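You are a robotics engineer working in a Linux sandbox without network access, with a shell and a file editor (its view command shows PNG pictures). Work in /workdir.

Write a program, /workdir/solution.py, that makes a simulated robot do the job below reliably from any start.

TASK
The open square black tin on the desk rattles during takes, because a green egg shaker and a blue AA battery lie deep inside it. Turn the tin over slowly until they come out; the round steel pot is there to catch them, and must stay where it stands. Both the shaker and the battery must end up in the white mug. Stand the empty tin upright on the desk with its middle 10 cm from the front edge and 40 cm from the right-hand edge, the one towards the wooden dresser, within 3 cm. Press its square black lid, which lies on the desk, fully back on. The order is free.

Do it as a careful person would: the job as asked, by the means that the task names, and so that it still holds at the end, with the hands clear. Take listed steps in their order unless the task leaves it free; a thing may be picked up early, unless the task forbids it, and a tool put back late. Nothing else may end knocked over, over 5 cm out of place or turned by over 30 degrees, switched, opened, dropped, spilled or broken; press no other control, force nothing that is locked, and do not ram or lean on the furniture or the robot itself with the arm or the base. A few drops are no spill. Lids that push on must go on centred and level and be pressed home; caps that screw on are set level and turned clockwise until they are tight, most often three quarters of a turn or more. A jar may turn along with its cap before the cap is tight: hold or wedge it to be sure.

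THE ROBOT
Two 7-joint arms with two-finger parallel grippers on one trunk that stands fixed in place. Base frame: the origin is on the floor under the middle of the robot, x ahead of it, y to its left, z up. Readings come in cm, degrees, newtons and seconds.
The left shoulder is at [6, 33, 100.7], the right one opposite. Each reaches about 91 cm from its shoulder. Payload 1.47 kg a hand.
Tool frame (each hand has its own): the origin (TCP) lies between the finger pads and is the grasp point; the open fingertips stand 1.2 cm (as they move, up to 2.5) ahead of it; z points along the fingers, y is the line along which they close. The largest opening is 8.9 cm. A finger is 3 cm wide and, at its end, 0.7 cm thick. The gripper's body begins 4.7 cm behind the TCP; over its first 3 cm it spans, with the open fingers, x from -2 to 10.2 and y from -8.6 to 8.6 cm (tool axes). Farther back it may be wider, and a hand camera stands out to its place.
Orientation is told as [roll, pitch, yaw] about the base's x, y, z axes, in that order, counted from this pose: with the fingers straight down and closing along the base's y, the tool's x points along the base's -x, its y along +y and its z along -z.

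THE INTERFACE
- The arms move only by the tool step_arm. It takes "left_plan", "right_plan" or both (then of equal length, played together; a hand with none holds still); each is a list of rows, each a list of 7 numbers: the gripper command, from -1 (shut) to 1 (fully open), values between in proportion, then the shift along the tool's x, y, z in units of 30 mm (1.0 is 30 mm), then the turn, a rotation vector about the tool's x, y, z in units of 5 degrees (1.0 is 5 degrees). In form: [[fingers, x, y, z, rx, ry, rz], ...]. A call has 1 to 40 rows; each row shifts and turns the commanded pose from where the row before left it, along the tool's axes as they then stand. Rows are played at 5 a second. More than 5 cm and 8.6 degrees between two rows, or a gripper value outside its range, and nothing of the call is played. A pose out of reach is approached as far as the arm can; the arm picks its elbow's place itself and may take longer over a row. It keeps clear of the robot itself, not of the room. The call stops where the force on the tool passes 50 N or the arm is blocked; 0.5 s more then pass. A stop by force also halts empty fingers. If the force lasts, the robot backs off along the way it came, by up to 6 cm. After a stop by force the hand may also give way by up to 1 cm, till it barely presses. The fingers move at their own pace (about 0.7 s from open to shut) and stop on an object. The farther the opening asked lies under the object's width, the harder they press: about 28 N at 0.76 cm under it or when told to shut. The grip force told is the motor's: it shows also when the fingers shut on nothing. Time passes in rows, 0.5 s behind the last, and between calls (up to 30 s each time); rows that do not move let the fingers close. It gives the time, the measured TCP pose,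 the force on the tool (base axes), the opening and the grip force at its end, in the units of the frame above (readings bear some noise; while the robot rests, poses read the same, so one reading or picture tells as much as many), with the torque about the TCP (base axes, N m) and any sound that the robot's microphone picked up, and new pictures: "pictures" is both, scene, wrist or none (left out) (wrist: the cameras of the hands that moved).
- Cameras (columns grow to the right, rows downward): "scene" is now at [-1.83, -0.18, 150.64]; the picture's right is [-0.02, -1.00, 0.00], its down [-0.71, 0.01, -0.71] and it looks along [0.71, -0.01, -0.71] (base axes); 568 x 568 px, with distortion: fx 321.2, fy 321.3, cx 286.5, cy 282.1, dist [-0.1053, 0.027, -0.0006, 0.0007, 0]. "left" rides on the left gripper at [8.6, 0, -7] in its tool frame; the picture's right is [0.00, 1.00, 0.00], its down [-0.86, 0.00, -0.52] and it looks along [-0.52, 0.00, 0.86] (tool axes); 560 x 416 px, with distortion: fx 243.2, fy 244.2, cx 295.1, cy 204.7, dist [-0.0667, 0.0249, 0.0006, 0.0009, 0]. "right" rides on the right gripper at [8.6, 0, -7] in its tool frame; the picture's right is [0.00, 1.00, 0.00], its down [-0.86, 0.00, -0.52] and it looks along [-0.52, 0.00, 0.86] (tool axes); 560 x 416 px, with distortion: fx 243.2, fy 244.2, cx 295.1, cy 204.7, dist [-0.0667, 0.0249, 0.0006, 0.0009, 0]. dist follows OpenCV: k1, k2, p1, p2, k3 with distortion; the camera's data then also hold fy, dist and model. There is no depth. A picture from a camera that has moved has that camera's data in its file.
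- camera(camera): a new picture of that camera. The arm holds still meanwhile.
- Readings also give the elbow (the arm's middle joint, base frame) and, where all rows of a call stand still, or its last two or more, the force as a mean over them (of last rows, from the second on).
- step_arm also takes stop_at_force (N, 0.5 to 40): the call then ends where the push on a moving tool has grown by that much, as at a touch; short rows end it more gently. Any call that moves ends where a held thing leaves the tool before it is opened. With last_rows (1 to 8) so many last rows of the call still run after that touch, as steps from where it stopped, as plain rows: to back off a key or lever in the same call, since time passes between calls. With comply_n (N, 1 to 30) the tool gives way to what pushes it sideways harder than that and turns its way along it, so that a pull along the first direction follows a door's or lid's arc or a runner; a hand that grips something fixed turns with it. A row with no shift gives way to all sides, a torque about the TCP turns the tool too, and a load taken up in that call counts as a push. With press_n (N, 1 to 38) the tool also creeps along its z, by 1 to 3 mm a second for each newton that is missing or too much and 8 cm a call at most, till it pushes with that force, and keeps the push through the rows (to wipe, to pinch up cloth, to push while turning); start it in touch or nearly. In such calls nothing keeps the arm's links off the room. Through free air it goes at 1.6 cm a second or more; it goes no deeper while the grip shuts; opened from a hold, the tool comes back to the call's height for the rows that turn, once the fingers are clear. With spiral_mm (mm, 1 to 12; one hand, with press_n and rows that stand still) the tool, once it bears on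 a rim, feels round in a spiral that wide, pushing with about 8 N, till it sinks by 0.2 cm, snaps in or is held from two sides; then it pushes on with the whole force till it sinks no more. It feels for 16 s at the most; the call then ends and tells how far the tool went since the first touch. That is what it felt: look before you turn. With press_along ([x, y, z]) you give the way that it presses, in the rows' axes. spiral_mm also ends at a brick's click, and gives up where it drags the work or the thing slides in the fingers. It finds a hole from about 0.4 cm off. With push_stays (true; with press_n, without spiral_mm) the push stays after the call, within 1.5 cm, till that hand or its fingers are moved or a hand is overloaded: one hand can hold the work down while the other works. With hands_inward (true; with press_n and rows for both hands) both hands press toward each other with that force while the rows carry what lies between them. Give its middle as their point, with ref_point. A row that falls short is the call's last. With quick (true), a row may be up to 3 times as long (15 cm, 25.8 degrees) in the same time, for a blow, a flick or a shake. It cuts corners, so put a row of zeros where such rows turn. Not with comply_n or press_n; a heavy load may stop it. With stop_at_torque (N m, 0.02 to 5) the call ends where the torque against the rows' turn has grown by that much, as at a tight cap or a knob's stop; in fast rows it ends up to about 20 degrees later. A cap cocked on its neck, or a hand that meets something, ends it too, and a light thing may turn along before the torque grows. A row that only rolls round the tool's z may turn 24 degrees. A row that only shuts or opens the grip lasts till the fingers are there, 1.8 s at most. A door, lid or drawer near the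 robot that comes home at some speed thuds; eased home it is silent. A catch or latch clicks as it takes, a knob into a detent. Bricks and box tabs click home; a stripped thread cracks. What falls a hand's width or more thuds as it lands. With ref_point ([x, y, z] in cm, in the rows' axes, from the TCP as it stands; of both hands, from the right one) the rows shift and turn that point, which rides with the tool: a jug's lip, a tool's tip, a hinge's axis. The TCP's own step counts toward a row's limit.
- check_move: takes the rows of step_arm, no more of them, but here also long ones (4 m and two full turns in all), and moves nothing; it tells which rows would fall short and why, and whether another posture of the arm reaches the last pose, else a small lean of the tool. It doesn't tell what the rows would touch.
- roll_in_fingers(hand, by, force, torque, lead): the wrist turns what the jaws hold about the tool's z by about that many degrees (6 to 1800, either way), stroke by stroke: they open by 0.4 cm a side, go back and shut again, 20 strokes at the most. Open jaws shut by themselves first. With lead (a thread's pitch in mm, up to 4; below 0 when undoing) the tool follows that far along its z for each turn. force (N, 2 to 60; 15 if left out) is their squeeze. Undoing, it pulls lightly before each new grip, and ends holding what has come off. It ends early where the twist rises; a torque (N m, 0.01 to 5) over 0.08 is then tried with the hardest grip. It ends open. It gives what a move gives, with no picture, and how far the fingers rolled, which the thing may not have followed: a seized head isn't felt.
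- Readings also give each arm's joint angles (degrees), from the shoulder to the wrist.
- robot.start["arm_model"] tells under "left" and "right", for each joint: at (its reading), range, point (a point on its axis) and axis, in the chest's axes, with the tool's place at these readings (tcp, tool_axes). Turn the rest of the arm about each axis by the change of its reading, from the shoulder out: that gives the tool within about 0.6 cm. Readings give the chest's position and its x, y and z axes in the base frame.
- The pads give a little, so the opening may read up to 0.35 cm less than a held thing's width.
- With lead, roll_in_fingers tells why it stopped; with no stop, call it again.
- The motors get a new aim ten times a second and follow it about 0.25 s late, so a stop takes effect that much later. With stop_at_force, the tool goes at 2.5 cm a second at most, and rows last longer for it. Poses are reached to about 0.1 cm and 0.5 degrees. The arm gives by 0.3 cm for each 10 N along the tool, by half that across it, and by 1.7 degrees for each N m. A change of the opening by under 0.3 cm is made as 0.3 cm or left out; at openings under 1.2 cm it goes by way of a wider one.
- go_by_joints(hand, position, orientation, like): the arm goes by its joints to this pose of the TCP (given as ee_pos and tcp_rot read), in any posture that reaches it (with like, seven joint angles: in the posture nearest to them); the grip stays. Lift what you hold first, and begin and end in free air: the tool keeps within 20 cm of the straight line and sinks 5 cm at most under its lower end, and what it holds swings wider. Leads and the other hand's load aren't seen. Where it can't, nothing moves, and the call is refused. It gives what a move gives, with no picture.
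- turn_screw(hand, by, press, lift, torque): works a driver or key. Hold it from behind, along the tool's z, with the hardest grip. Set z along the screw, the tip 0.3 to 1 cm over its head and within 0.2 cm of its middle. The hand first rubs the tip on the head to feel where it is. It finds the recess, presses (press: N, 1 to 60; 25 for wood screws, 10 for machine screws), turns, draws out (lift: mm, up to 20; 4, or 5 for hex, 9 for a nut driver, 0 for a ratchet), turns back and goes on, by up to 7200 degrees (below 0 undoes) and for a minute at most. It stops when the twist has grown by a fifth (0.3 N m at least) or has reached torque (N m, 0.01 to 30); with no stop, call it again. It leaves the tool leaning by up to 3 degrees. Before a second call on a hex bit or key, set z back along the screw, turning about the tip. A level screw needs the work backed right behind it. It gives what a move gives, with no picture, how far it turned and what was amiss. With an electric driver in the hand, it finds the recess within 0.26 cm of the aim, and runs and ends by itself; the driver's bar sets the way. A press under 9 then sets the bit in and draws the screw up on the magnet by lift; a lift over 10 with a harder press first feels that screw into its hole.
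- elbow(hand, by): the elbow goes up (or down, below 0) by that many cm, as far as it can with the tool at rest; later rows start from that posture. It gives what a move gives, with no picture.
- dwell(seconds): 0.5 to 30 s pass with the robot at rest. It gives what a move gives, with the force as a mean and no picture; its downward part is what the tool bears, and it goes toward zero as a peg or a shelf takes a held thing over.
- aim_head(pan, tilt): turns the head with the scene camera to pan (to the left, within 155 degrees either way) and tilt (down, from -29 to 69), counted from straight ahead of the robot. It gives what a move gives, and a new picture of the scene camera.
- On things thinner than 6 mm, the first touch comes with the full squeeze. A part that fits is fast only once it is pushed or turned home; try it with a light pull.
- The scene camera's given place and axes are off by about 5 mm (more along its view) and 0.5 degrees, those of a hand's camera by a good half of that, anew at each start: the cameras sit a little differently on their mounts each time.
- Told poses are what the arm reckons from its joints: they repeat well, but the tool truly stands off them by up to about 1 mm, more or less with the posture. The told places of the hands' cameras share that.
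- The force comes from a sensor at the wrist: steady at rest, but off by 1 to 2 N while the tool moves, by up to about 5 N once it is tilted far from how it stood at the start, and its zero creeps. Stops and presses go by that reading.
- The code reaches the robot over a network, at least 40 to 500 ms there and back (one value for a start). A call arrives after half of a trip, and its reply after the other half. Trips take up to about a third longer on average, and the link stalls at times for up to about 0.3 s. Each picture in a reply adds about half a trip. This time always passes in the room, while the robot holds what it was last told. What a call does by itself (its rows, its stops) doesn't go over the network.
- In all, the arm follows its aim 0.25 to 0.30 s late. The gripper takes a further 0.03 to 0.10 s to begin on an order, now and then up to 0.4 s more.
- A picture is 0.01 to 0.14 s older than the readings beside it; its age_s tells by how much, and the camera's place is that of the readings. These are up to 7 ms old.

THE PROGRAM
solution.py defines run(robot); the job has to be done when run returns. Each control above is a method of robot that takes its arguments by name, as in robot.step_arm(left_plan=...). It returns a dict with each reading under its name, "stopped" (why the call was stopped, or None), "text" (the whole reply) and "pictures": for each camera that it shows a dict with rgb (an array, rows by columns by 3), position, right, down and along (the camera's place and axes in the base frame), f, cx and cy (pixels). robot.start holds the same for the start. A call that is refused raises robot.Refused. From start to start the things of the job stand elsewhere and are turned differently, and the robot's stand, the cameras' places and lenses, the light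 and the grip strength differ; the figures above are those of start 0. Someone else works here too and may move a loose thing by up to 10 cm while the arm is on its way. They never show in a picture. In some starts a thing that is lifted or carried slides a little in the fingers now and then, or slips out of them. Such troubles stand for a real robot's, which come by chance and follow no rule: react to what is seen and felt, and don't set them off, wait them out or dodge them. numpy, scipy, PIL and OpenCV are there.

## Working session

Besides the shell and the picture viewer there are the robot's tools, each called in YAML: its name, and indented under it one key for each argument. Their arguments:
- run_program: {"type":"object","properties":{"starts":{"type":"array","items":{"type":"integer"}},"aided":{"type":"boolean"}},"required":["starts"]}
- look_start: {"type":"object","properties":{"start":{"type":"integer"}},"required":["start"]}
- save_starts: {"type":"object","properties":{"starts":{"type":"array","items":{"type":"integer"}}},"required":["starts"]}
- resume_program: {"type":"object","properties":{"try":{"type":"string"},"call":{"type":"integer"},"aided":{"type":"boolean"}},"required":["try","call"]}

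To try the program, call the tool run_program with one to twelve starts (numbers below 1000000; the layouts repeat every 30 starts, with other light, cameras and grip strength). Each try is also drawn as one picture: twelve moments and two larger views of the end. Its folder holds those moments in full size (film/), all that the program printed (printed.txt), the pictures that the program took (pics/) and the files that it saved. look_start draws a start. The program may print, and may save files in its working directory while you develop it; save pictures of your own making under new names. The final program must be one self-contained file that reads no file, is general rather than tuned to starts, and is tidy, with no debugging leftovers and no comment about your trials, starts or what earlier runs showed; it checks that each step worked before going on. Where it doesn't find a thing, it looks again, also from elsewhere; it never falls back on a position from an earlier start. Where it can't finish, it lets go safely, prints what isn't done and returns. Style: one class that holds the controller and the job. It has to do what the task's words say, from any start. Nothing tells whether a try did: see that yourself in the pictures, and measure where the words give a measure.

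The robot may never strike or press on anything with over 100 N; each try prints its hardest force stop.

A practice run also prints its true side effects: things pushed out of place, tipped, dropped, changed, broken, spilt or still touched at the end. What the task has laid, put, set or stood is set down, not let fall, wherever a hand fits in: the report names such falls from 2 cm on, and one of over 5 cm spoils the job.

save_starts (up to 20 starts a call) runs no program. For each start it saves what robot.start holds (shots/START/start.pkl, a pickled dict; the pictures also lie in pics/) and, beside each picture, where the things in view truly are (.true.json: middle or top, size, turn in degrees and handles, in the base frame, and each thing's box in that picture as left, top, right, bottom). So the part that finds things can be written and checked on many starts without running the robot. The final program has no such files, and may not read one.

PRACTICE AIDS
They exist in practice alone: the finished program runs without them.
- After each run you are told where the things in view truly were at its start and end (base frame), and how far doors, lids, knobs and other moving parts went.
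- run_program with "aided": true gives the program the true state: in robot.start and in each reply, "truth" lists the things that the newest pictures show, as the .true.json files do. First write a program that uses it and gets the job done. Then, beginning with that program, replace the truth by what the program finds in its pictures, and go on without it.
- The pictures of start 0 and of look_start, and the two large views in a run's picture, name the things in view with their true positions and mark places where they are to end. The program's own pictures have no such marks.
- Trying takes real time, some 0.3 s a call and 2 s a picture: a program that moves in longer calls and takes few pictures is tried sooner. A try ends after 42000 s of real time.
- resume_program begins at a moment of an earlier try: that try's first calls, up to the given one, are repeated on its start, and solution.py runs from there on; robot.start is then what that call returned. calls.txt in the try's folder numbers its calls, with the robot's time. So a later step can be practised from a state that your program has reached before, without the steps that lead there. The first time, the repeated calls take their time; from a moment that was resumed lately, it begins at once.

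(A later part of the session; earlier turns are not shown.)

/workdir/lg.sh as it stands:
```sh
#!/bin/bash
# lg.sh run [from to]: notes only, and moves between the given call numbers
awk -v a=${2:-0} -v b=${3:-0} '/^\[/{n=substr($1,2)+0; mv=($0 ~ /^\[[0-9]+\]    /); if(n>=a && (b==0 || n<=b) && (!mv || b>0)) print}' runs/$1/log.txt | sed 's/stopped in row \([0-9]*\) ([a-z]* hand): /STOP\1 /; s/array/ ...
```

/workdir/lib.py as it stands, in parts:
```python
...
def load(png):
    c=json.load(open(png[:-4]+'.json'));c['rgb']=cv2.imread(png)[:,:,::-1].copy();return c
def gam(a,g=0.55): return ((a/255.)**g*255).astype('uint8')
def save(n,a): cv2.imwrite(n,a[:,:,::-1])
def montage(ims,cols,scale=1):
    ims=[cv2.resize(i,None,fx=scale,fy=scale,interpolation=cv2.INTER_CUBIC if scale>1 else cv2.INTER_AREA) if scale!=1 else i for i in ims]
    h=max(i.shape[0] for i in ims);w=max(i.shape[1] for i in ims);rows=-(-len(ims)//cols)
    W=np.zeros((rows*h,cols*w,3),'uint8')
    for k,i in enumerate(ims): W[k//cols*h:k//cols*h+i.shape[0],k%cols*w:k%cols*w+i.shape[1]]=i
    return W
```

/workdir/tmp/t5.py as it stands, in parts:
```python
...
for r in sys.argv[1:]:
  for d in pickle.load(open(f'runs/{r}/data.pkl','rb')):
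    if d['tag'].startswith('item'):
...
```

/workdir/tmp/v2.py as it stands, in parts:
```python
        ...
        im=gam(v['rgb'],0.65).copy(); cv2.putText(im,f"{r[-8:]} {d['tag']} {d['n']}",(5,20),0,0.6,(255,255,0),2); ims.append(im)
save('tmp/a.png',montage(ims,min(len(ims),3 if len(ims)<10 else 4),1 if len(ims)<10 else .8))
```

```bash
cd /workdir && W=140 ./lg.sh 014_start3 50 | grep -v 'see mug\|see pot\|touch '
```

```text
[50] held tin (([-1.87, 0.11, 1.26]), 135, 0)
[52] held tin (([-1.65, -0.08, 1.28]), 0, 0)
[64] item shaker (([-0.3 , 0.11, 0.2 ]), -29) true [-2.6 0.9 68. ] 78.3 115 pot err [0.1 0.15]
[64] plan shaker [-3. 0.86 78.5 ] None
[64] roll shaker [-3. 0.86 78.5 ] [1.28 0.67 0. ]
[78] item shaker (([-0.27, 0.19, 0.2 ]), -42) true [-1.1 1. 72. ] 78.3 114 pot err [0.12 0.14]
[78] plan shaker [-1.49 1.05 78.5 ] (([ -2., -6., 156.]), 0.65, 0)
[84] short shaker [-0.07 0.01 0.19]
[86] lifted shaker 4.32
[91] carry shaker (([0.38, 0.11, 1.95]), 108, 0)
[92] release shaker 87.16 2.33
[102] battery score 0.64 0.0
[102] item battery (([-0.02, 0.19, -0.04]), 120) true [ 1.4 3. -60. ] 77.1 15 pot err [0.1 0.15]
[102] plan battery [ 1.28 3.04 77.06] (([-18., 0., 120.]), 0.15, -0.6)
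[107] short battery [-0.04 0.04 2.55]
[109] lifted battery 0.0
[117] battery score 0.63 0.0
[117] item battery (([-0.01, 0.21, -0.04]), 119) true [ 1.4 3. -60. ] 77.1 15 pot err [0.12 0.16]
[117] plan battery [ 1.26 3.05 77.06] (([-18., 0., 119.]), 0.15, -0.6)
[121] short battery [-0.05 -0.05 2.59]
[123] lifted battery 0.0
[131] battery score 0.63 0.0
[131] item battery (([-0.03, 0.2 , -0.04]), 119) true [ 1.4 3. -60. ] 77.1 15 pot err [0.11 0.15]
[131] plan battery [ 1.26 3.04 77.06] (([-18., 0., 119.]), 0.15, -0.6)
[137] short battery [-0.04 0.05 2.59]
[139] lifted battery 0.0
[147] battery score 0.63 0.0
[147] item battery (([-0.03, 0.23, -0.04]), 120) true [ 1.4 3. -60. ] 77.1 15 pot err [0.11 0.17]
[147] plan battery [ 1.26 3.06 77.06] (([ 18., 0., -60.]), 0.15, 0.6)
[152] short battery [ 0.05 -0.04 2.61]
[154] lifted battery 0.0
[162] battery score 0.65 0.0
[162] item battery (([-0.03, 0.21, -0.04]), 120) true [ 1.4 3. -60. ] 77.1 15 pot err [0.11 0.16]
[162] plan battery [ 1.26 3.05 77.06] (([-18., 0., 120.]), 0.15, -0.6)
[168] short battery [0. 0. 2.57]
[170] lifted battery 0.0
[178] battery score 0.63 0.0
[178] item battery (([-0.02, 0.2 , -0.04]), 120) true [ 1.4 3. -60. ] 77.1 15 pot err [0.13 0.15]
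[178] plan battery [ 1.25 3.05 77.06] (([-18., 0., 120.]), 0.15, -0.6)
[182] short battery [-0.01 0.05 2.53]
[184] lifted battery 0.0
[192] battery score 0.63 0.0
[192] item battery (([-0.02, 0.2 , -0.04]), 119) true [ 1.4 3. -60. ] 77.1 15 pot err [0.12 0.16]
[192] plan battery [ 1.26 3.04 77.06] (([-16., 0., 119.]), 0.25, -0.6)
[196] short battery [-0.05 -0.06 0.08]
[198] lifted battery 1.4
[203] carry battery (([-0.49, -0.07, 2.24]), 2, 0)
[204] release battery 84.01 4.54
[211] see tin 0.76 err [-0.02 -0.11 0. ]
[218] tin down [-0.01 0. -0.11]
[222] see tin 0.75 err [-0.01 -0.01 -0.94]
[224] see tin 0.76 err [-0. -0.07 -0. ]
[226] see lid 0.49 err [ 0.18 0.09 -0.15]
[232] lid held lid (([-0.52, -0.1 , 1.36]), 1, 0) [-5.2 0.1 0. ]
[237] lid over lid (([-0.57, -0.14, 1.34]), 0, 0) [-0.3 0.1 0. ]
[238] peck 0 0 True [ 0.02 -0.01 0.03]
[244] lid over lid (([-0.5 , -0.15, 1.36]), 0, 0) [-0.2 0.1 0. ]
[245] peck 0.12 0 True [0.01 0.02 0.02]
[251] lid over lid (([-0.48, -0.13, 1.3 ]), 0, 0) [-0.2 0.1 0. ]
[252] peck -0.12 0 True [0. 0.06 0.05]
[258] lid over lid (([-0.59, -0.12, 1.34]), 0, 0) [0.1 0. 0. ]
[259] peck 0.24 0 True [ 0.06 -0.08 0.03]
[265] lid over lid (([-0.49, -0.14, 1.37]), 0, 0) [-0.3 0.1 0. ]
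[266] peck -0.24 0 True [0.01 0.07 0.07]
[272] lid over lid (([-0.55, -0.12, 1.4 ]), 1, 0) [0.2 0.1 0. ]
[273] peck 0.36 0 True [-0.02 0.03 0.09]
[279] lid over lid (([-0.56, -0.2 , 1.33]), 0, 0) [-0.5 0.1 0. ]
[280] peck -0.36 0 True [0.03 0. 0.08]
[281] FAILED Trouble('the lid does not go on')
[281] Traceback (most recent call last):
```

```bash
cd /workdir && cat > tmp/v3.py <<'E'
import sys; sys.path.insert(0,'/workdir')
from lib import *
ims=[]
for spec in sys.argv[1:]:
  r,ns=spec.split(':'); ns=[int(n) for n in ns.split(',')]
  for d in pickle.load(open(f'runs/{r}/data.pkl','rb')):
    if d['n'] in ns:
      for v in d['views']:
        im=gam(v['rgb'],0.65).copy(); cv2.putText(im,f"{r} {d['tag']} {d['n']}",(5,20),0,0.6,(255,255,0),2); ims.append(im)
save('tmp/a.png',montage(ims,min(len(ims),3 if len(ims)<10 else 4),1 if len(ims)<10 else .8))
E
python tmp/v3.py 014_start7:148,150,154 014_start3:226,232,237
```

```text
(no output)
```

View /workdir/tmp/a.png

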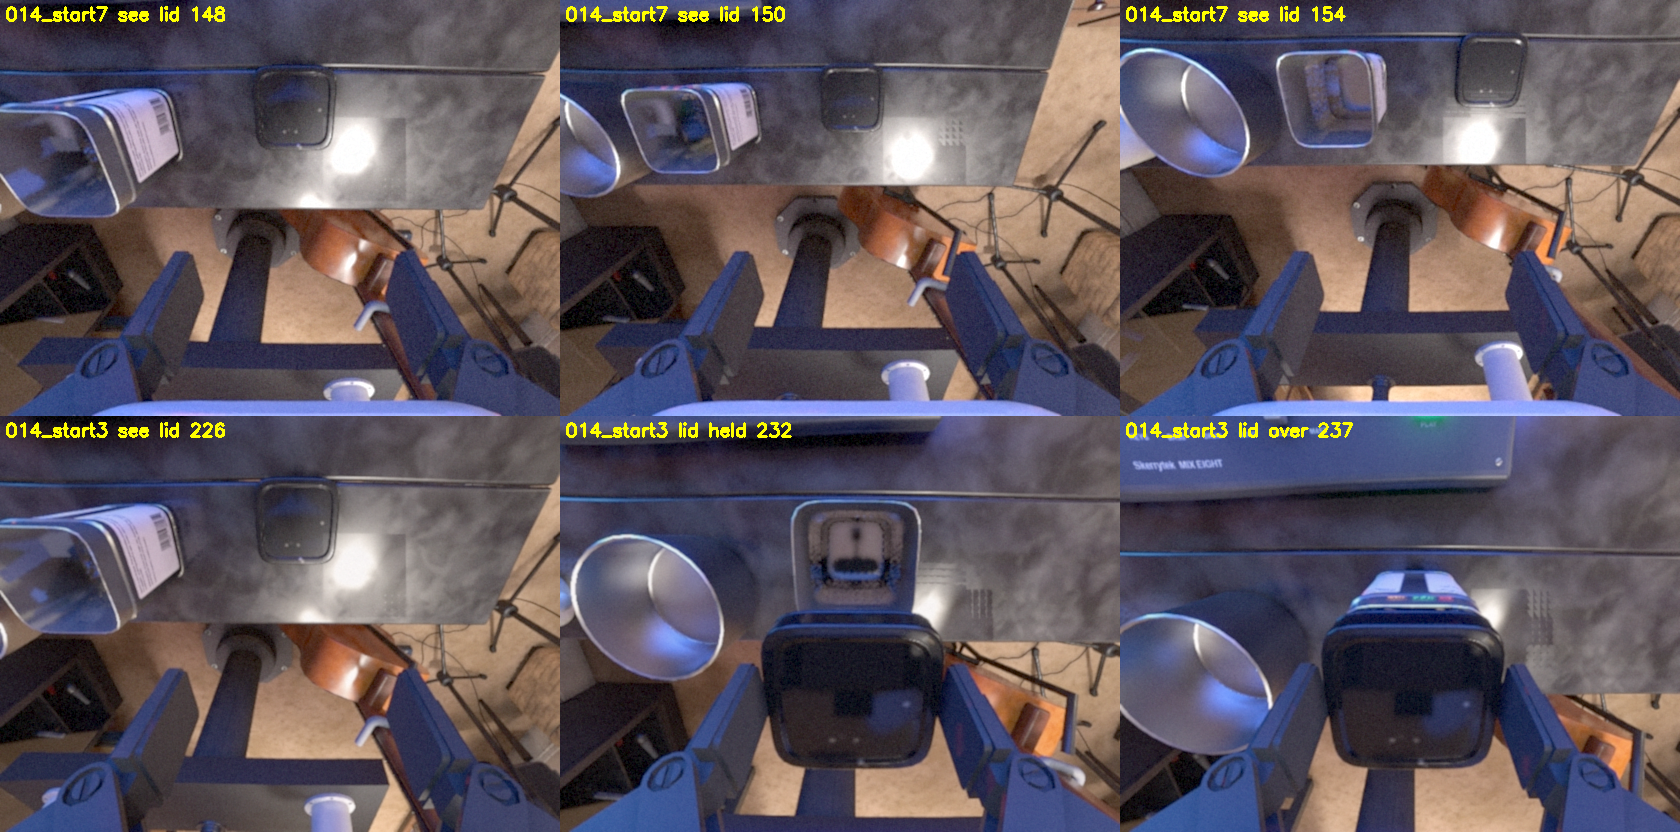

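```bash
cd /workdir && ls && cat main.py
```

```text
base.py
dbg.py
e1.py
lg.sh
lib.py
main.py
mk.py
pics
plan.py
runs
shots
solution.py
start0
tmp
vis.py
"""Pour a tin out into a pot, move its contents to a mug, then place and close the tin.

Lengths are in cm, angles in degrees and forces in N, all in the robot's base frame.
"""
import itertools

import cv2
import numpy as np
from scipy import ndimage, optimize
from scipy.spatial.transform import Rotation

DESK = 76.0
TIN_TOP, TIN_WIDTH = DESK + 11.3, 7.4
LID_TOP, LID_WIDTH = DESK + 1.8, 8.2
POT_TOP, POT_FLOOR, POT_INSIDE = DESK + 7.6, DESK + 0.35, 5.9
MUG_TOP = DESK + 9.5
RADIUS = {'shaker': 2.15, 'battery': 0.71}
# Opening, most and least depth of the fingertips past the middle, and how askew the fingers may close.
GRASPS = {'shaker': (5.0, 0.8, 0.3, 18), 'battery': (2.0, 0.5, 0.1, 0)}
ENDS = {'shaker': (0.0, 1.1), 'battery': (-1.8, 1.8)}
GOAL_FROM_FRONT, GOAL_FROM_RIGHT = 10.0, 40.0

# Height of each thing's top outline, and its contours as (half length, half width, corner radius).
OUTLINES = {
    'pot': (POT_TOP, [(6.18, 6.18, 6.18)]),
    'mug': (MUG_TOP, [(3.87, 3.87, 3.87)]),
    'tin': (TIN_TOP, [(3.63, 3.63, 1.45)]),
    'lid': (LID_TOP, [(3.66, 3.66, 1.45), (3.25, 3.25, 1.05)]),
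}
FOOT = {'pot': 6.2, 'mug': 3.9, 'tin': 3.7, 'lid': 3.8}
SURE = {'pot': 0.5, 'mug': 0.5, 'tin': 0.55, 'lid': 0.42}

OPEN = 8.9
SHOULDER = {'left': np.array([6.0, 33.0, 100.7]), 'right': np.array([6.0, -33.0, 100.7])}
CAMERA = np.array([8.6, 0.0, -7.0])
UP = np.array([0.0, 0.0, 1.0])
TRAVEL = TIN_TOP + 6.5
POURING_POSTURE = [10, -10, 22, 144, -129, 42, 148]
REACHING_POSTURE = [70, 0, -42, 117, 0, 52, 28]


class Trouble(Exception):
    """A step did not work."""


def turn(axis, degrees):
    if isinstance(axis, str):
        axis = np.eye(3)['xyz'.index(axis)]
    axis = np.asarray(axis, float)
    return Rotation.from_rotvec(axis / np.linalg.norm(axis) * np.radians(degrees)).as_matrix()


def fingers_down(yaw, forward=0.0):
    """Tool axes with the fingers down; at yaw 180 the camera is on the far side and `forward` raises it."""
    return turn('z', yaw) @ turn('y', forward) @ np.diag([-1.0, 1.0, -1.0])


def wrap(angle, period):
    return (angle + period / 2) % period - period / 2


def heading(degrees):
    return np.array([np.cos(np.radians(degrees)), np.sin(np.radians(degrees))])


def bearing(vector):
    return np.degrees(np.arctan2(vector[1], vector[0]))


def spin(points, degrees):
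    c, s = heading(degrees)
    return points @ np.array([[c, s], [-s, c]])


def project(view, points):
    d = np.asarray(points, float) - view['position']
    depth = np.maximum(d @ view['along'], 1e-3)
    x, y = d @ view['right'] / depth, d @ view['down'] / depth
    k1, k2, p1, p2, k3 = view['dist']
    r = np.minimum(x * x + y * y, 4.0)
    s = 1 + r * (k1 + r * (k2 + r * k3))
    u = x * s + 2 * p1 * x * y + p2 * (r + 2 * x * x)
    v = y * s + p1 * (r + 2 * y * y) + 2 * p2 * x * y
    return np.stack([view['f'] * u + view['cx'], view['fy'] * v + view['cy']], -1)


def flatten(view, z, centre, half, cell):
    """The picture as it falls on a level plane: colours, where it is seen, and each cell's x, y."""
    ticks = [c + cell * np.arange(-round(h / cell), round(h / cell) + 1)
             for c, h in zip(centre, np.broadcast_to(half, 2))]
    grid = np.stack(np.meshgrid(*ticks, indexing='ij'), -1)
    uv = project(view, np.dstack([grid, np.full(grid.shape[:2], z)])).astype(np.float32)
    seen = ((uv > 2) & (uv < np.array(view['rgb'].shape[1::-1]) - 3)).all(-1)
    image = cv2.remap(view['rgb'].astype(np.float32), uv[..., 0], uv[..., 1], cv2.INTER_CUBIC,
                      borderMode=cv2.BORDER_REPLICATE)
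    return np.maximum(image, 0), seen, grid


def edge_field(image, seen, spread):
    """Edge directions as doubled angles, of length near 1 wherever an edge stands out of the grain."""
    a, b = np.gradient(cv2.GaussianBlur(np.sqrt(image + 8), (0, 0), 0.9), axis=(0, 1))
    power = (a * a + b * b).sum(-1)
    grain = 3 * np.median(power[seen]) + 1e-6 if seen.any() else 1.0
    field = np.dstack([(a * a - b * b).sum(-1), (2 * a * b).sum(-1)]) * (seen / (power + grain))[..., None]
    return cv2.GaussianBlur(field.astype(np.float32), (0, 0), spread)


def contour(rings, count=96):
    """Evenly spaced points of rounded rectangles, and the angles of their normals."""
    t = np.linspace(0, 2 * np.pi, 721) + 1e-4
    way = np.stack([np.cos(t), np.sin(t)], -1)
    points, normals = [], []
    for a, b, r in rings:
        ring = np.sign(way) * [a - r, b - r] + r * way
        run = np.r_[0, np.cumsum(np.linalg.norm(np.diff(ring, axis=0), axis=1))]
        at = (np.arange(count) + 0.5) / count * run[-1]
        points.append(np.stack([np.interp(at, run, ring[:, k]) for k in (0, 1)], -1))
        normals.append(np.interp(at, run, t))
    return np.concatenate(points), np.concatenate(normals)


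def match_everywhere(field, shape, yaws, cell):
    """How well the shape lies on the edges, for each yaw and cell."""
    points, normals = shape
    half = int(np.linalg.norm(points, axis=1).max() / cell) + 2
    scores = []
    for yaw in yaws:
        cells = tuple(np.rint(spin(points, yaw) / cell).astype(int).T + half)
        score = 0
        for k, part in enumerate((np.cos, np.sin)):
            kernel = np.zeros((2 * half + 1,) * 2, np.float32)
            np.add.at(kernel, cells, part(2 * (normals + np.radians(yaw))) / len(normals))
            score = score + cv2.filter2D(field[..., k].copy(), -1, kernel, borderType=cv2.BORDER_CONSTANT)
        scores.append(score)
    return np.array(scores)


def match_finely(view, z, shape, place, free_size=False):
    """Refine (x, y, yaw), and if asked the size, of a shape on a level plane; gives score and those four."""
    points, normals = shape
    cell = 0.06
    image, seen, grid = flatten(view, z, place[:2], np.linalg.norm(points, axis=1).max() + 2, cell)
    best = np.r_[place[:3], 1.0]

    def misfit(p):
        at = ((spin(points, p[2]) * (p[3] if free_size else 1) + p[:2] - grid[0, 0]) / cell).T
        angle = 2 * (normals + np.radians(p[2]))
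        return -np.mean(sum(ndimage.map_coordinates(field[..., k], at, order=1) * part(angle)
                            for k, part in enumerate((np.cos, np.sin))))

    for spread in (4.0, 1.8):
        field = edge_field(image, seen, spread)
        simplex = best + np.r_[np.zeros((1, 4)), np.diag([0.15, 0.15, 2, 0.02])]
        best = optimize.minimize(misfit, best, method='Nelder-Mead',
                                 options=dict(initial_simplex=simplex, xatol=0.004, fatol=1e-4)).x
    return -misfit(best), best


def cylinder_match(view, field, middles, axes, half_length=2.48, radius=0.7):
    """How well the outlines of cylinders lie on a picture's edges."""
    sight = middles - view['position']
    side = np.cross(axes, sight)
    length = np.linalg.norm(side, axis=1, keepdims=True) + 1e-9
    side /= length
    lengthwise = length[:, 0] / np.linalg.norm(sight, axis=1)
    outward = np.cross(side, axes) * np.where((axes * sight).sum(1, keepdims=True) < 0, 1, -1)
    marks = [(middles + t * axes + k * radius * side, axes, lengthwise)
             for t in np.linspace(-2.2, 2.2, 8) for k in (-1, 1)]
    for end, (c, s) in itertools.product((-1, 1), map(heading, (-40, 0, 40))):
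        marks.append((middles + end * half_length * axes + radius * (s * side + c * end * outward),
                      c * side - s * end * outward, np.full(len(axes), 0.8)))
    points, tangents, weights = map(np.array, zip(*marks))
    at = project(view, points)
    du, dv = np.moveaxis(project(view, points + 0.05 * tangents) - at, -1, 0)
    angle = 2 * np.arctan2(-dv, du)
    agree = sum(ndimage.map_coordinates(field[..., k], [at[..., 1], at[..., 0]], order=1) * part(angle)
                for k, part in enumerate((np.cos, np.sin)))
    return (agree * weights).sum(0) / (weights.sum(0) + 1)


def finger_tip(gap):
    """How far the fingertips stand ahead of the TCP at this opening."""
    return float(np.interp(gap, [0, 3, 4.3, 6, 7.4, 8.9], [2.48, 2.5, 2.38, 2.15, 1.8, 1.25]))


def hand_points(gap):
    """Points on the outside of the gripper and its camera, in the tool frame."""
    def link(ys, zs):
        return [np.interp(gap, [0, 1.4, 3, 4.3, 6, 7.4, 8.9], v) for v in (ys, zs)]

    pad, tip = gap / 2, finger_tip(gap)
    knuckle = tip - 4.55
    linkage = [(pad + 1.7, knuckle + 0.4),
               link([3.1, 4.0, 4.7, 5.35, 6.1, 6.9, 7.7], [-3.05, -3.0, -3.15, -3.4, -3.7, -4.15, -4.75]),
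               link([5.0, 5.6, 6.3, 6.95, 7.5, 8.1, 8.6], [-3.45, -3.7, -3.95, -4.35, -4.85, -5.5, -6.3]),
               link([5.2, 5.88, 6.6, 7.15, 7.75, 8.2, 8.65], [-3.85, -4.15, -4.55, -4.9, -5.4, -6.0, -6.7]),
               link([5.0, 5.35, 5.45, 5.5, 5.5, 5.5, 5.5], [-5.0, -5.3, -6.0, -6.8, -7.4, -8.0, -8.4])]
    profiles = [([(pad, tip), (pad + 0.7, tip), (pad + 0.7, tip - 3.9)], 1.5),
                ([(pad + 1.35, tip - 0.9), (pad + 1.35, knuckle + 0.6)], 1.1),
                ([(pad + 1.5, knuckle + 0.55), (pad + 1.85, knuckle)], 1.5),
                (linkage, 0.65)]
    points = []
    for corners, half in profiles:
        for a, b in zip(corners, corners[1:]):
            for y, z in np.linspace(a, b, int(np.hypot(*np.subtract(a, b)) / 0.35) + 2):
                points += [(i * half, j * y, z) for i in (-1, 1) for j in (-1, 1)]
    t = np.linspace(0, 2 * np.pi, 20, endpoint=False)
    box = [np.sign(v) * np.sqrt(np.abs(v)) for v in (np.cos(t), np.sin(t))]
    for z, x, y in ((-4.5, 1.8, 4.2), (-5, 2.2, 4.9), (-5.6, 2.35, 5.25), (-7, 2.5, 5.2), (-9, 2.7, 5.15),
                    (-11, 3.0, 5.0), (-14, 3.2, 4.6)):
        points += list(zip(x * box[0], y * box[1], z + 0 * t))
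    mounts = [(5, -9), (5.8, -8), (6.6, -7), (7.4, -6.2), (8.2, -5.5), (9, -4.7), (10.2, -7),
              (-5.5, -7.5), (-4.4, -7.5), (-3.3, -7.5), (-5.5, -11.8)]
    return np.array(points + [(x, y, z) for x, z in mounts for y in (-1.7, 0, 1.7)])


class TinJob:
    def __init__(self, robot):
        self.robot = robot
        self.state = robot.start
        self.opening = {hand: OPEN for hand in SHOULDER}
        self.camera_error = {hand: np.zeros(6) for hand in SHOULDER}
        self.at = {}
        self.front = self.goal = None

    def note(self, *words):
        pass

    # ---- moving ----

    def pose(self, hand):
        axes = Rotation.from_euler('xyz', self.state[hand + '_tcp_rot'], degrees=True).as_matrix()
        return np.array(self.state[hand + '_ee_pos'], float), axes @ fingers_down(0)

    def gap(self, hand):
        return self.state[hand + '_finger_gap']

    def off_by(self, hand, p, R):
        here, axes = self.pose(hand)
        return np.linalg.norm(here - p), np.degrees(Rotation.from_matrix(axes.T @ R).magnitude())

    def rows(self, hand, way, step, swing):
        p, R = self.pose(hand)
        fingers = self.opening[hand] / OPEN * 2 - 1
        rows = []
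        for target, axes in way:
            shift, spin_by = np.asarray(target) - p, Rotation.from_matrix(R.T @ axes).as_rotvec()
            count = int(max(np.linalg.norm(shift) / step, np.degrees(np.linalg.norm(spin_by)) / swing)) + 1
            for _ in range(count):
                rows.append([float(v) for v in (fingers, *(R.T @ shift / count / 3),
                                                *(np.degrees(spin_by) / count / 5))])
                R = R @ Rotation.from_rotvec(spin_by / count).as_matrix()
            p = p + shift
        return rows

    def play(self, hand, way, step=3.0, swing=7.0, **options):
        """Send the hand through the poses; gives the reason if it was stopped."""
        rows = self.rows(hand, way, step, swing)
        for first in range(0, len(rows), 40):
            self.state = self.robot.step_arm(**{hand + '_plan': rows[first:first + 40]}, **options)
            if self.state['stopped']:
                break
        return self.state['stopped']

    def move(self, hand, *way, within=0.5, **pace):
        """A move through free air, repeated until the hand is there."""
        for attempt in range(4):
            stopped = self.play(hand, way[-1:] if attempt else way, **pace)
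            if stopped:
                raise Trouble(f'the {hand} hand was stopped: {stopped}')
            distance, angle = self.off_by(hand, *way[-1])
            if distance < within and angle < 4 * within:
                return
            if distance > 4 or angle > 12:
                break
        if distance > max(within, 0.5) or angle > 4 * max(within, 0.5):
            raise Trouble(f'the {hand} hand did not reach {np.round(way[-1][0], 1)}')

    def feel(self, hand, p, R, force, step=0.3):
        """Move gently; tells whether something was touched on the way."""
        return bool(self.play(hand, [(p, R)], step=step, stop_at_force=force))

    def shift(self, hand, by, **pace):
        p, R = self.pose(hand)
        self.move(hand, (p + by, R), **pace)

    def grip(self, hand, opening):
        self.opening[hand] = opening
        self.state = self.robot.step_arm(**{hand + '_plan': [[opening / OPEN * 2 - 1] + [0] * 6]})
        return self.gap(hand)

    @staticmethod
    def spare_reach(hand, p, R):
        to_wrist = p - 24.7 * R[:, 2] - SHOULDER[hand]
        along = to_wrist @ R[:, 2]
        return 64.9 - np.hypot(along, np.linalg.norm(to_wrist - along * R[:, 2]) - 7.6)

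    def facing(self, hand, point, yaw, standoff=(0, 0, 0)):
        """A pose that has the point at `standoff` in the tool's axes, leaning only as far as the reach needs."""
        away = np.cross(point - SHOULDER[hand], UP)
        for lean in range(0, 45, 3):
            R = turn(away, lean) @ fingers_down(yaw)
            if self.spare_reach(hand, point - R @ standoff, R) > 3:
                break
        return point - R @ standoff, R

    def travel(self, hand, p, R, height=TRAVEL, **pace):
        """Up to a safe height, across while turning the way that the wrist allows, and down."""
        here, axes = self.pose(hand)
        middle = 172 if hand == 'left' else -172
        first, last = [wrap(bearing(a[:, 1]) - 90 - middle, 360) for a in (axes, R)]
        start, end = np.r_[here[:2], max(here[2], height)], np.r_[p[:2], max(p[2], height)]
        way = [(start, axes)]
        if abs(last - first) > 100:
            for part in (1 / 3, 2 / 3):
                way.append(self.facing(hand, start + part * (end - start), middle + first + part * (last - first)))
        self.move(hand, *way, (end, R), (p, R), **pace)
        if hand == 'left' and abs(self.state['left_joint angles'][2]) > 45:
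            self.state = self.robot.elbow(hand=hand, by=10)
            self.move(hand, (p, R), **pace)

    def change_posture(self, p, R, like):
        angles = Rotation.from_matrix(R @ fingers_down(0)).as_euler('xyz', degrees=True)
        self.state = self.robot.go_by_joints(hand='right', position=[float(v) for v in p],
                                             orientation=[float(v) for v in angles], like=like)
< truncated lines 342-536 >
...- pot[:2]) > 1:
            self.find('pot', 'left')
            views = self.look_down(self.at['pot'])
        pot = self.at['pot'] = np.mean([self.measure('pot', view, self.at['pot'][:2], 1)[1] for view in views], 0)
        see = self.see_shaker if item == 'shaker' else self.see_battery
        place = see(views, pot, POT_INSIDE + 0.1, POT_FLOOR)
        self.note('item', item, views, place)
        return place

    # ---- pouring ----

    def holding(self, hand, width, what):
        if abs(self.gap(hand) - width) > 0.45:
            raise Trouble(f'the {what} is not in the fingers')

    def pour(self):
        self.find('tin', 'right')
        tin, pot = self.at['tin'], self.at['pot']
        ready = np.array([54.0, -12.0, 100.0]), fingers_down(180, 78)
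        self.travel('right', ready[0], fingers_down(180, 15))
        self.change_posture(ready[0], fingers_down(180, 15), REACHING_POSTURE)
        self.change_posture(*ready, POURING_POSTURE)
        R = fingers_down(180 + tin[2], 78)
        ahead = np.r_[heading(tin[2]), 0]
        grasp = np.r_[tin[:2], TIN_TOP - 3.8] - 0.8 * ahead
        before = grasp - 7 * ahead + 1.5 * UP
        self.move('right', (before - 3 * ahead + 6 * UP, R), (before, R), within=0.2)
        view = self.look('right')
        score, place = self.measure('tin', view, tin[:2], 3)
        self.note('see', 'tin', view, score, place)
        if score < SURE['tin'] - 0.15 or np.linalg.norm(place[:2] - tin[:2]) > 0.8:
            raise Trouble('the tin has been moved')
        if self.feel('right', grasp, R, 4, step=0.6):
            raise Trouble('the fingers met something beside the tin')
        self.grip('right', 0)
        self.holding('right', TIN_WIDTH, 'tin')
        level = fingers_down(180, 78)
        from_lip = np.array([-0.8, -TIN_WIDTH / 2, -3.8])

        def tipped(angle, beside, above):
            roll = turn('x', -angle)
            return np.array([pot[0] - 0.7, pot[1] + beside, POT_TOP + above]) + roll @ from_lip, roll @ level

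        self.move('right', (grasp + 2 * UP, R), step=1)
        self.note('held', self.look('right'))
        self.move('right', (grasp + 8 * UP, R), tipped(15, -8, 11.4), tipped(35, -5.5, 10), tipped(60, -3, 6),
                  step=1.5, swing=4)
        self.note('held', self.look('right'))
        self.move('right', tipped(75, -2.3, 4.7), tipped(90, -2.3, 3.3), tipped(105, -2.3, 2.3),
                  tipped(120, -2.3, 2.1), step=1, swing=1.2)
        self.move('right', tipped(135, -2.3, 3.5), step=1, swing=2)
        self.note('held', self.look('right'))
        self.move('right', tipped(125, -2.3, 5.5), tipped(90, -4, 7), tipped(45, -6, 10.4), tipped(15, -8, 11.4),
                  (grasp + 8 * UP, R), (grasp + 3 * UP, R), step=1.5, swing=5)
        self.note('held', self.look('right'))
        self.feel('right', grasp - UP, R, 4)
        self.grip('right', OPEN)
        self.move('right', (before, R), (before - 3 * ahead + 6 * UP, R), ready)
        self.change_posture(ready[0], fingers_down(180, 15), REACHING_POSTURE)

    # ---- from the pot to the mug ----

    def clearance(self, points):
        """How far sets of points stay from the pot, the tin and the mug, and whether they are high enough."""
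        z = points[..., 2]
        r = np.linalg.norm(points[..., :2] - self.at['pot'][:2], axis=-1)
        inside, above = POT_INSIDE - r, z - POT_TOP
        room = np.where((inside > 0) & (above > 0), np.hypot(inside, above), np.maximum(inside, above))
        room = np.where(inside < -1.5, z - POT_TOP + 1.5, room)
        for name, radius in (('tin', 5.3), ('mug', 8.0)):
            beside = np.linalg.norm(points[..., :2] - self.at[name][:2], axis=-1) - radius
            room = np.minimum(room, np.maximum(beside, z - OUTLINES[name][0] - 0.7))
        return np.where((z > POT_FLOOR).all(-1), room.min(-1), -1)

    def leanings(self, point, yaws, roll_limit, pitch_limit):
        """Tool axes for the left hand at a point: (yaw, roll, pitch, axes) within its wrist's range and its reach."""
        for yaw, roll, pitch in itertools.product(yaws, range(-roll_limit, roll_limit + 1, 2),
                                                  range(-pitch_limit, pitch_limit + 1, 6)):
            R = turn('z', yaw) @ turn('x', roll) @ turn('y', pitch) @ fingers_down(0)
            if 30 < yaw % 360 < 315 and R[2, 2] < -0.8 and self.spare_reach('left', point - 11 * R[:, 2], R) > 1:
                yield yaw, roll, pitch, R

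    def plan_grasp(self, item, middle, axis):
        """The pose whose fingertips get deepest past the thing's middle without touching anything, or None."""
        gap, deepest, least, skew = GRASPS[item]
        point, steep = middle + axis * axis[2], abs(axis[2])
        hand, bites = hand_points(gap), np.arange(deepest + steep, least + 0.4 * steep - 0.01, -0.05)
        lie = bearing(axis if steep < 0.97 else middle - self.at['pot'])
        yaws = [lie + side + by for by in {0, -skew, skew} for side in (0, 180)]
        best_worth, best = -np.inf, None
        for yaw, roll, pitch, R in self.leanings(point, yaws, 4 if steep > 0.3 else 28, 36):
            for slide in (0, -0.6, 0.6):
                cost = 0.004 * (abs(roll) + abs(pitch) + abs(wrap(yaw - lie, 180))) + 0.1 * abs(slide)
                if bites[0] + 0.3 - cost < best_worth:
                    continue
                places = point + np.r_[heading(yaw), 0] * slide + np.outer(bites - finger_tip(gap), R[:, 2])
                room = self.clearance(places[:, None] + hand @ R.T)
                worth = np.where(room > 0.05, bites + np.minimum(room, 0.3) - cost, -np.inf)
                if worth.max() > best_worth:
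                    best_worth, best = worth.max(), (places[worth.argmax()], R, bites[worth.argmax()], slide)
        self.last_plan = best
        return best and best[:2]

    def pick(self, item, middle, axis, p, R):
        """Take the thing and lift it out; gives the middles of its two round ends in the tool frame."""
        self.grip('left', GRASPS[item][0])
        self.travel('left', p - 9 * R[:, 2], R, height=POT_TOP + 7.5)
        self.move('left', (p - 4.5 * R[:, 2], R), step=1, within=0.1, stop_at_force=6)
        self.feel('left', p, R, 3)
        self.note('short', item, (p - self.pose('left')[0]) @ R)
        self.grip('left', 0)
        here, axes = self.pose('left')
        self.move('left', (here - 2 * R[:, 2], R), step=0.7)
        self.note('lifted', item, self.gap('left'))
        self.move('left', (here - 9 * R[:, 2], R), step=1.5, within=2)
        return (middle + np.outer(ENDS[item], axis) - here) @ axes * [1, 0, 1]

    def better_places(self, item, middle, axis):
        """Shifts across its length, the best first, after which the fingers would fit round the thing."""
        offset = (middle - self.at['pot'])[:2]
        along, across = heading(bearing(axis)), heading(bearing(axis) + 90)
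        if item == 'shaker':
            toward = 0.7 * heading(-25) - offset
            across *= 1 if across @ toward > 0 else -1
            shift = max(across @ toward, 1.2) * across
            yield shift + np.clip(along @ toward / 2, -0.8, 0.8) * along
            yield shift
            return
        for aside in sorted([-2.8, -2.1, 2.1, 2.8], key=lambda aside: abs(aside - across @ offset)):
            end_room = np.sqrt(POT_INSIDE ** 2 - (abs(aside) + RADIUS[item]) ** 2) - 2.5
            spot = self.at['pot'][:2] + aside * across + np.clip(along @ offset, -end_room, end_room) * along
            if abs(aside - across @ offset) > 0.5 and self.plan_grasp(item, np.r_[spot, middle[2]], axis):
                yield (aside - across @ offset) * across

    def plan_roll(self, item, middle, shift):
        """Where the shut fingertips touch the thing, and their stroke that rolls it by most of the shift."""
        distance = np.linalg.norm(shift)
        way = np.r_[shift / distance, 0]
        hand, options = hand_points(0), []
        yaws = bearing(way) + np.arange(0, 360, 90)
        for _, roll, pitch, R in self.leanings(middle, yaws, 20, 18):
            k = np.abs(way @ R[:, :2]).argmax()
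            along, side = R[:, k] * np.sign(R[:, k] @ way), R[:, 1 - k]
            half_length, half_width = (1.3, 0.7) if k == 0 else (0.6, 1.5)
            height = RADIUS[item] + (half_width * abs(side[2]) if item == 'battery' else 0)
            for ahead in half_length * np.arange(0.8, -0.5, -0.2):
                # The touch starts this far ahead of the fingertips' middle and wanders back as the thing rolls.
                p = middle - (height + finger_tip(0)) * R[:, 2] - ahead * along
                rolled = min(distance, half_length + ahead)
                stroke = rolled * (way + along)
                path = p + np.outer([0, 0.5, 1], stroke)
                if self.clearance(path[:, None] + hand @ R.T).min() > 0.05:
                    cost = 0.05 * np.degrees(abs(side[2])) + 0.01 * np.degrees(abs(along[2])) + 0.1 * abs(ahead)
                    options.append((rolled - cost, p, R, stroke))
                    break
        return max(options, key=lambda option: option[0])[1:] if options else None

    def roll_aside(self, item, middle, axis):
        plans = (self.plan_roll(item, middle, shift) for shift in self.better_places(item, middle, axis))
        plan = next(filter(None, plans), None)
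        if plan is None:
            raise Trouble(f'the {item} cannot be reached in the pot')
        p, R, stroke = plan
        self.note('roll', item, middle - self.at['pot'], stroke / 2)
        self.grip('left', 0)
        self.travel('left', p - 8 * R[:, 2], R, height=POT_TOP + 7.5)
        self.move('left', (p - 1.2 * R[:, 2], R), step=1, within=0.1, stop_at_force=6)
        if self.feel('left', p + 0.7 * R[:, 2], R, 1.5, step=0.1):
            self.note('touch', (self.pose('left')[0] - p) @ R)
            self.play('left', [(self.pose('left')[0] + stroke, R)], step=0.12, press_n=3)
        here = self.pose('left')[0]
        self.move('left', (here - 2 * R[:, 2], R), step=0.4)
        self.move('left', (here - 9 * R[:, 2], R), within=3)

    def put_in_mug(self, item, ends):
        radius = RADIUS[item]
        self.holding('left', 2 * radius, item)
        yaw = bearing(self.pose('left')[1][:, 1]) - 90
        self.find('mug', 'left', yaw)
        R = fingers_down(yaw)
        off_centre = np.clip(0, ends[:, 0].max() + radius - 3.15, ends[:, 0].min() - radius + 3.15)
        at_rim = np.r_[self.at['mug'][:2], MUG_TOP] - R @ [off_centre, 0, ends[:, 2].max() + radius]
        self.move('left', (at_rim + 1.5 * UP, R), within=0.15, step=2)
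        self.holding('left', 2 * radius, item)
        self.note('carry', item, self.look('left'))
        self.feel('left', at_rim - 7 * UP, R, 2)
        self.note('release', item, self.pose('left')[0][2], at_rim[2] - self.pose('left')[0][2])
        self.shift('left', 0.15 * UP)
        self.grip('left', self.gap('left') + 0.5)
        self.shift('left', 7 * UP, step=1.5)
        self.grip('left', OPEN)

    def transfer(self, item):
        for _ in range(8):
            lie = self.see_in_pot(item)
            if lie is None:
                raise Trouble(f'the {item} is not in the pot')
            grasp = self.plan_grasp(item, *lie)
            self.note('plan', item, lie[0] - self.at['pot'], self.last_plan)
            if grasp is None:
                self.roll_aside(item, *lie)
            else:
                ends = self.pick(item, *lie, *grasp)
                if abs(self.gap('left') - 2 * RADIUS[item]) < 0.45:
                    return self.put_in_mug(item, ends)
            self.grip('left', OPEN)
        raise Trouble(f'the {item} could not be taken out of the pot')

    # ---- the tin and its lid ----

    def from_above(self, place, z):
        return np.r_[place[:2], z], fingers_down(180 + place[2], 12)

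    def take(self, name, width, z):
        self.find(name, 'right')
        p, R = self.from_above(self.at[name], z)
        self.travel('right', p + 5 * UP, R, within=0.12)
        if self.feel('right', p, R, 3, step=0.5):
            raise Trouble(f'the fingers met the {name}')
        self.grip('right', 0)
        self.holding('right', width, name)

    def place_tin(self):
        self.take('tin', TIN_WIDTH, TIN_TOP - 1.3)
        self.shift('right', 0.8 * UP, step=0.5)
        p, R = self.from_above(np.r_[self.goal, 0], TIN_TOP - 1.3)
        self.move('right', (p + 0.8 * UP, R), step=1, swing=4, within=0.1)
        self.feel('right', p - 0.5 * UP, R, 3, step=0.1)
        self.note('tin down', self.pose('right')[0] - p)
        self.grip('right', OPEN)
        self.shift('right', 5 * UP, step=1.5)
        self.find('tin', 'right')

    def close_tin(self):
        grip_z = LID_TOP + 0.45
        self.take('lid', LID_WIDTH, grip_z)
        self.shift('right', 2 * UP, step=0.7)
        tin = self.at['tin']
        p, R = self.from_above(tin, grip_z + TIN_TOP - DESK)
        self.travel('right', p + [-5, 0, 4], R, height=p[2] + 3, step=2)
        self.note('lid held', self.look('right'))
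        for dx, dy in [(0, 0)] + [(d * s, 0) for d in (0.12, 0.24, 0.36) for s in (1, -1)]:
            aim = p + [dx, dy, 0]
            self.move('right', (aim + 0.7 * UP, R), step=1, within=0.05)
            self.note('lid over', self.look('right'))
            touched = self.feel('right', aim - 0.8 * UP, R, 4, step=0.1)
            self.note('peck', dx, dy, touched, self.pose('right')[0] - aim)
            if self.pose('right')[0][2] < p[2] - 0.55:
                break
            self.shift('right', 0.6 * UP, step=0.5)
        else:
            raise Trouble('the lid does not go on')
        self.feel('right', aim - 1.7 * UP, R, 12, step=0.1)
        self.note('peck', dx, dy, touched, self.pose('right')[0] - aim)
        self.grip('right', OPEN)
        self.shift('right', 5 * UP, step=1.5)
        self.grip('right', 0)
        tips = np.r_[tin[:2], TIN_TOP + 0.3] - R @ [-1.5, 0, finger_tip(0)]
        self.move('right', (tips + 1.5 * UP, R), within=0.15)
        for force in (3, 25, 38, 3):
            self.feel('right', tips - 2 * UP, R, force, step=0.1)
            self.note('press', force, self.pose('right')[0] - tips, self.state['right_force'])
            if force == 38:
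                self.move('right', (tips + UP, R), step=0.5)
        self.move('right', (tips + 5 * UP, R))
        self.grip('right', OPEN)

    def run(self):
        self.survey()
        self.calibrate('left', 'pot', (20, 100, 180, 260))
        self.find('mug', 'left')
        self.park('left')
        self.calibrate('right', 'tin', (-20, -100, -180, -250))
        self.find_desk_edges()
        self.pour()
        self.park('right')
        for item in RADIUS:
            self.transfer(item)
        self.park('left')
        self.place_tin()
        self.close_tin()
        self.park('right')


def run(robot):
    TinJob(robot).run()
```

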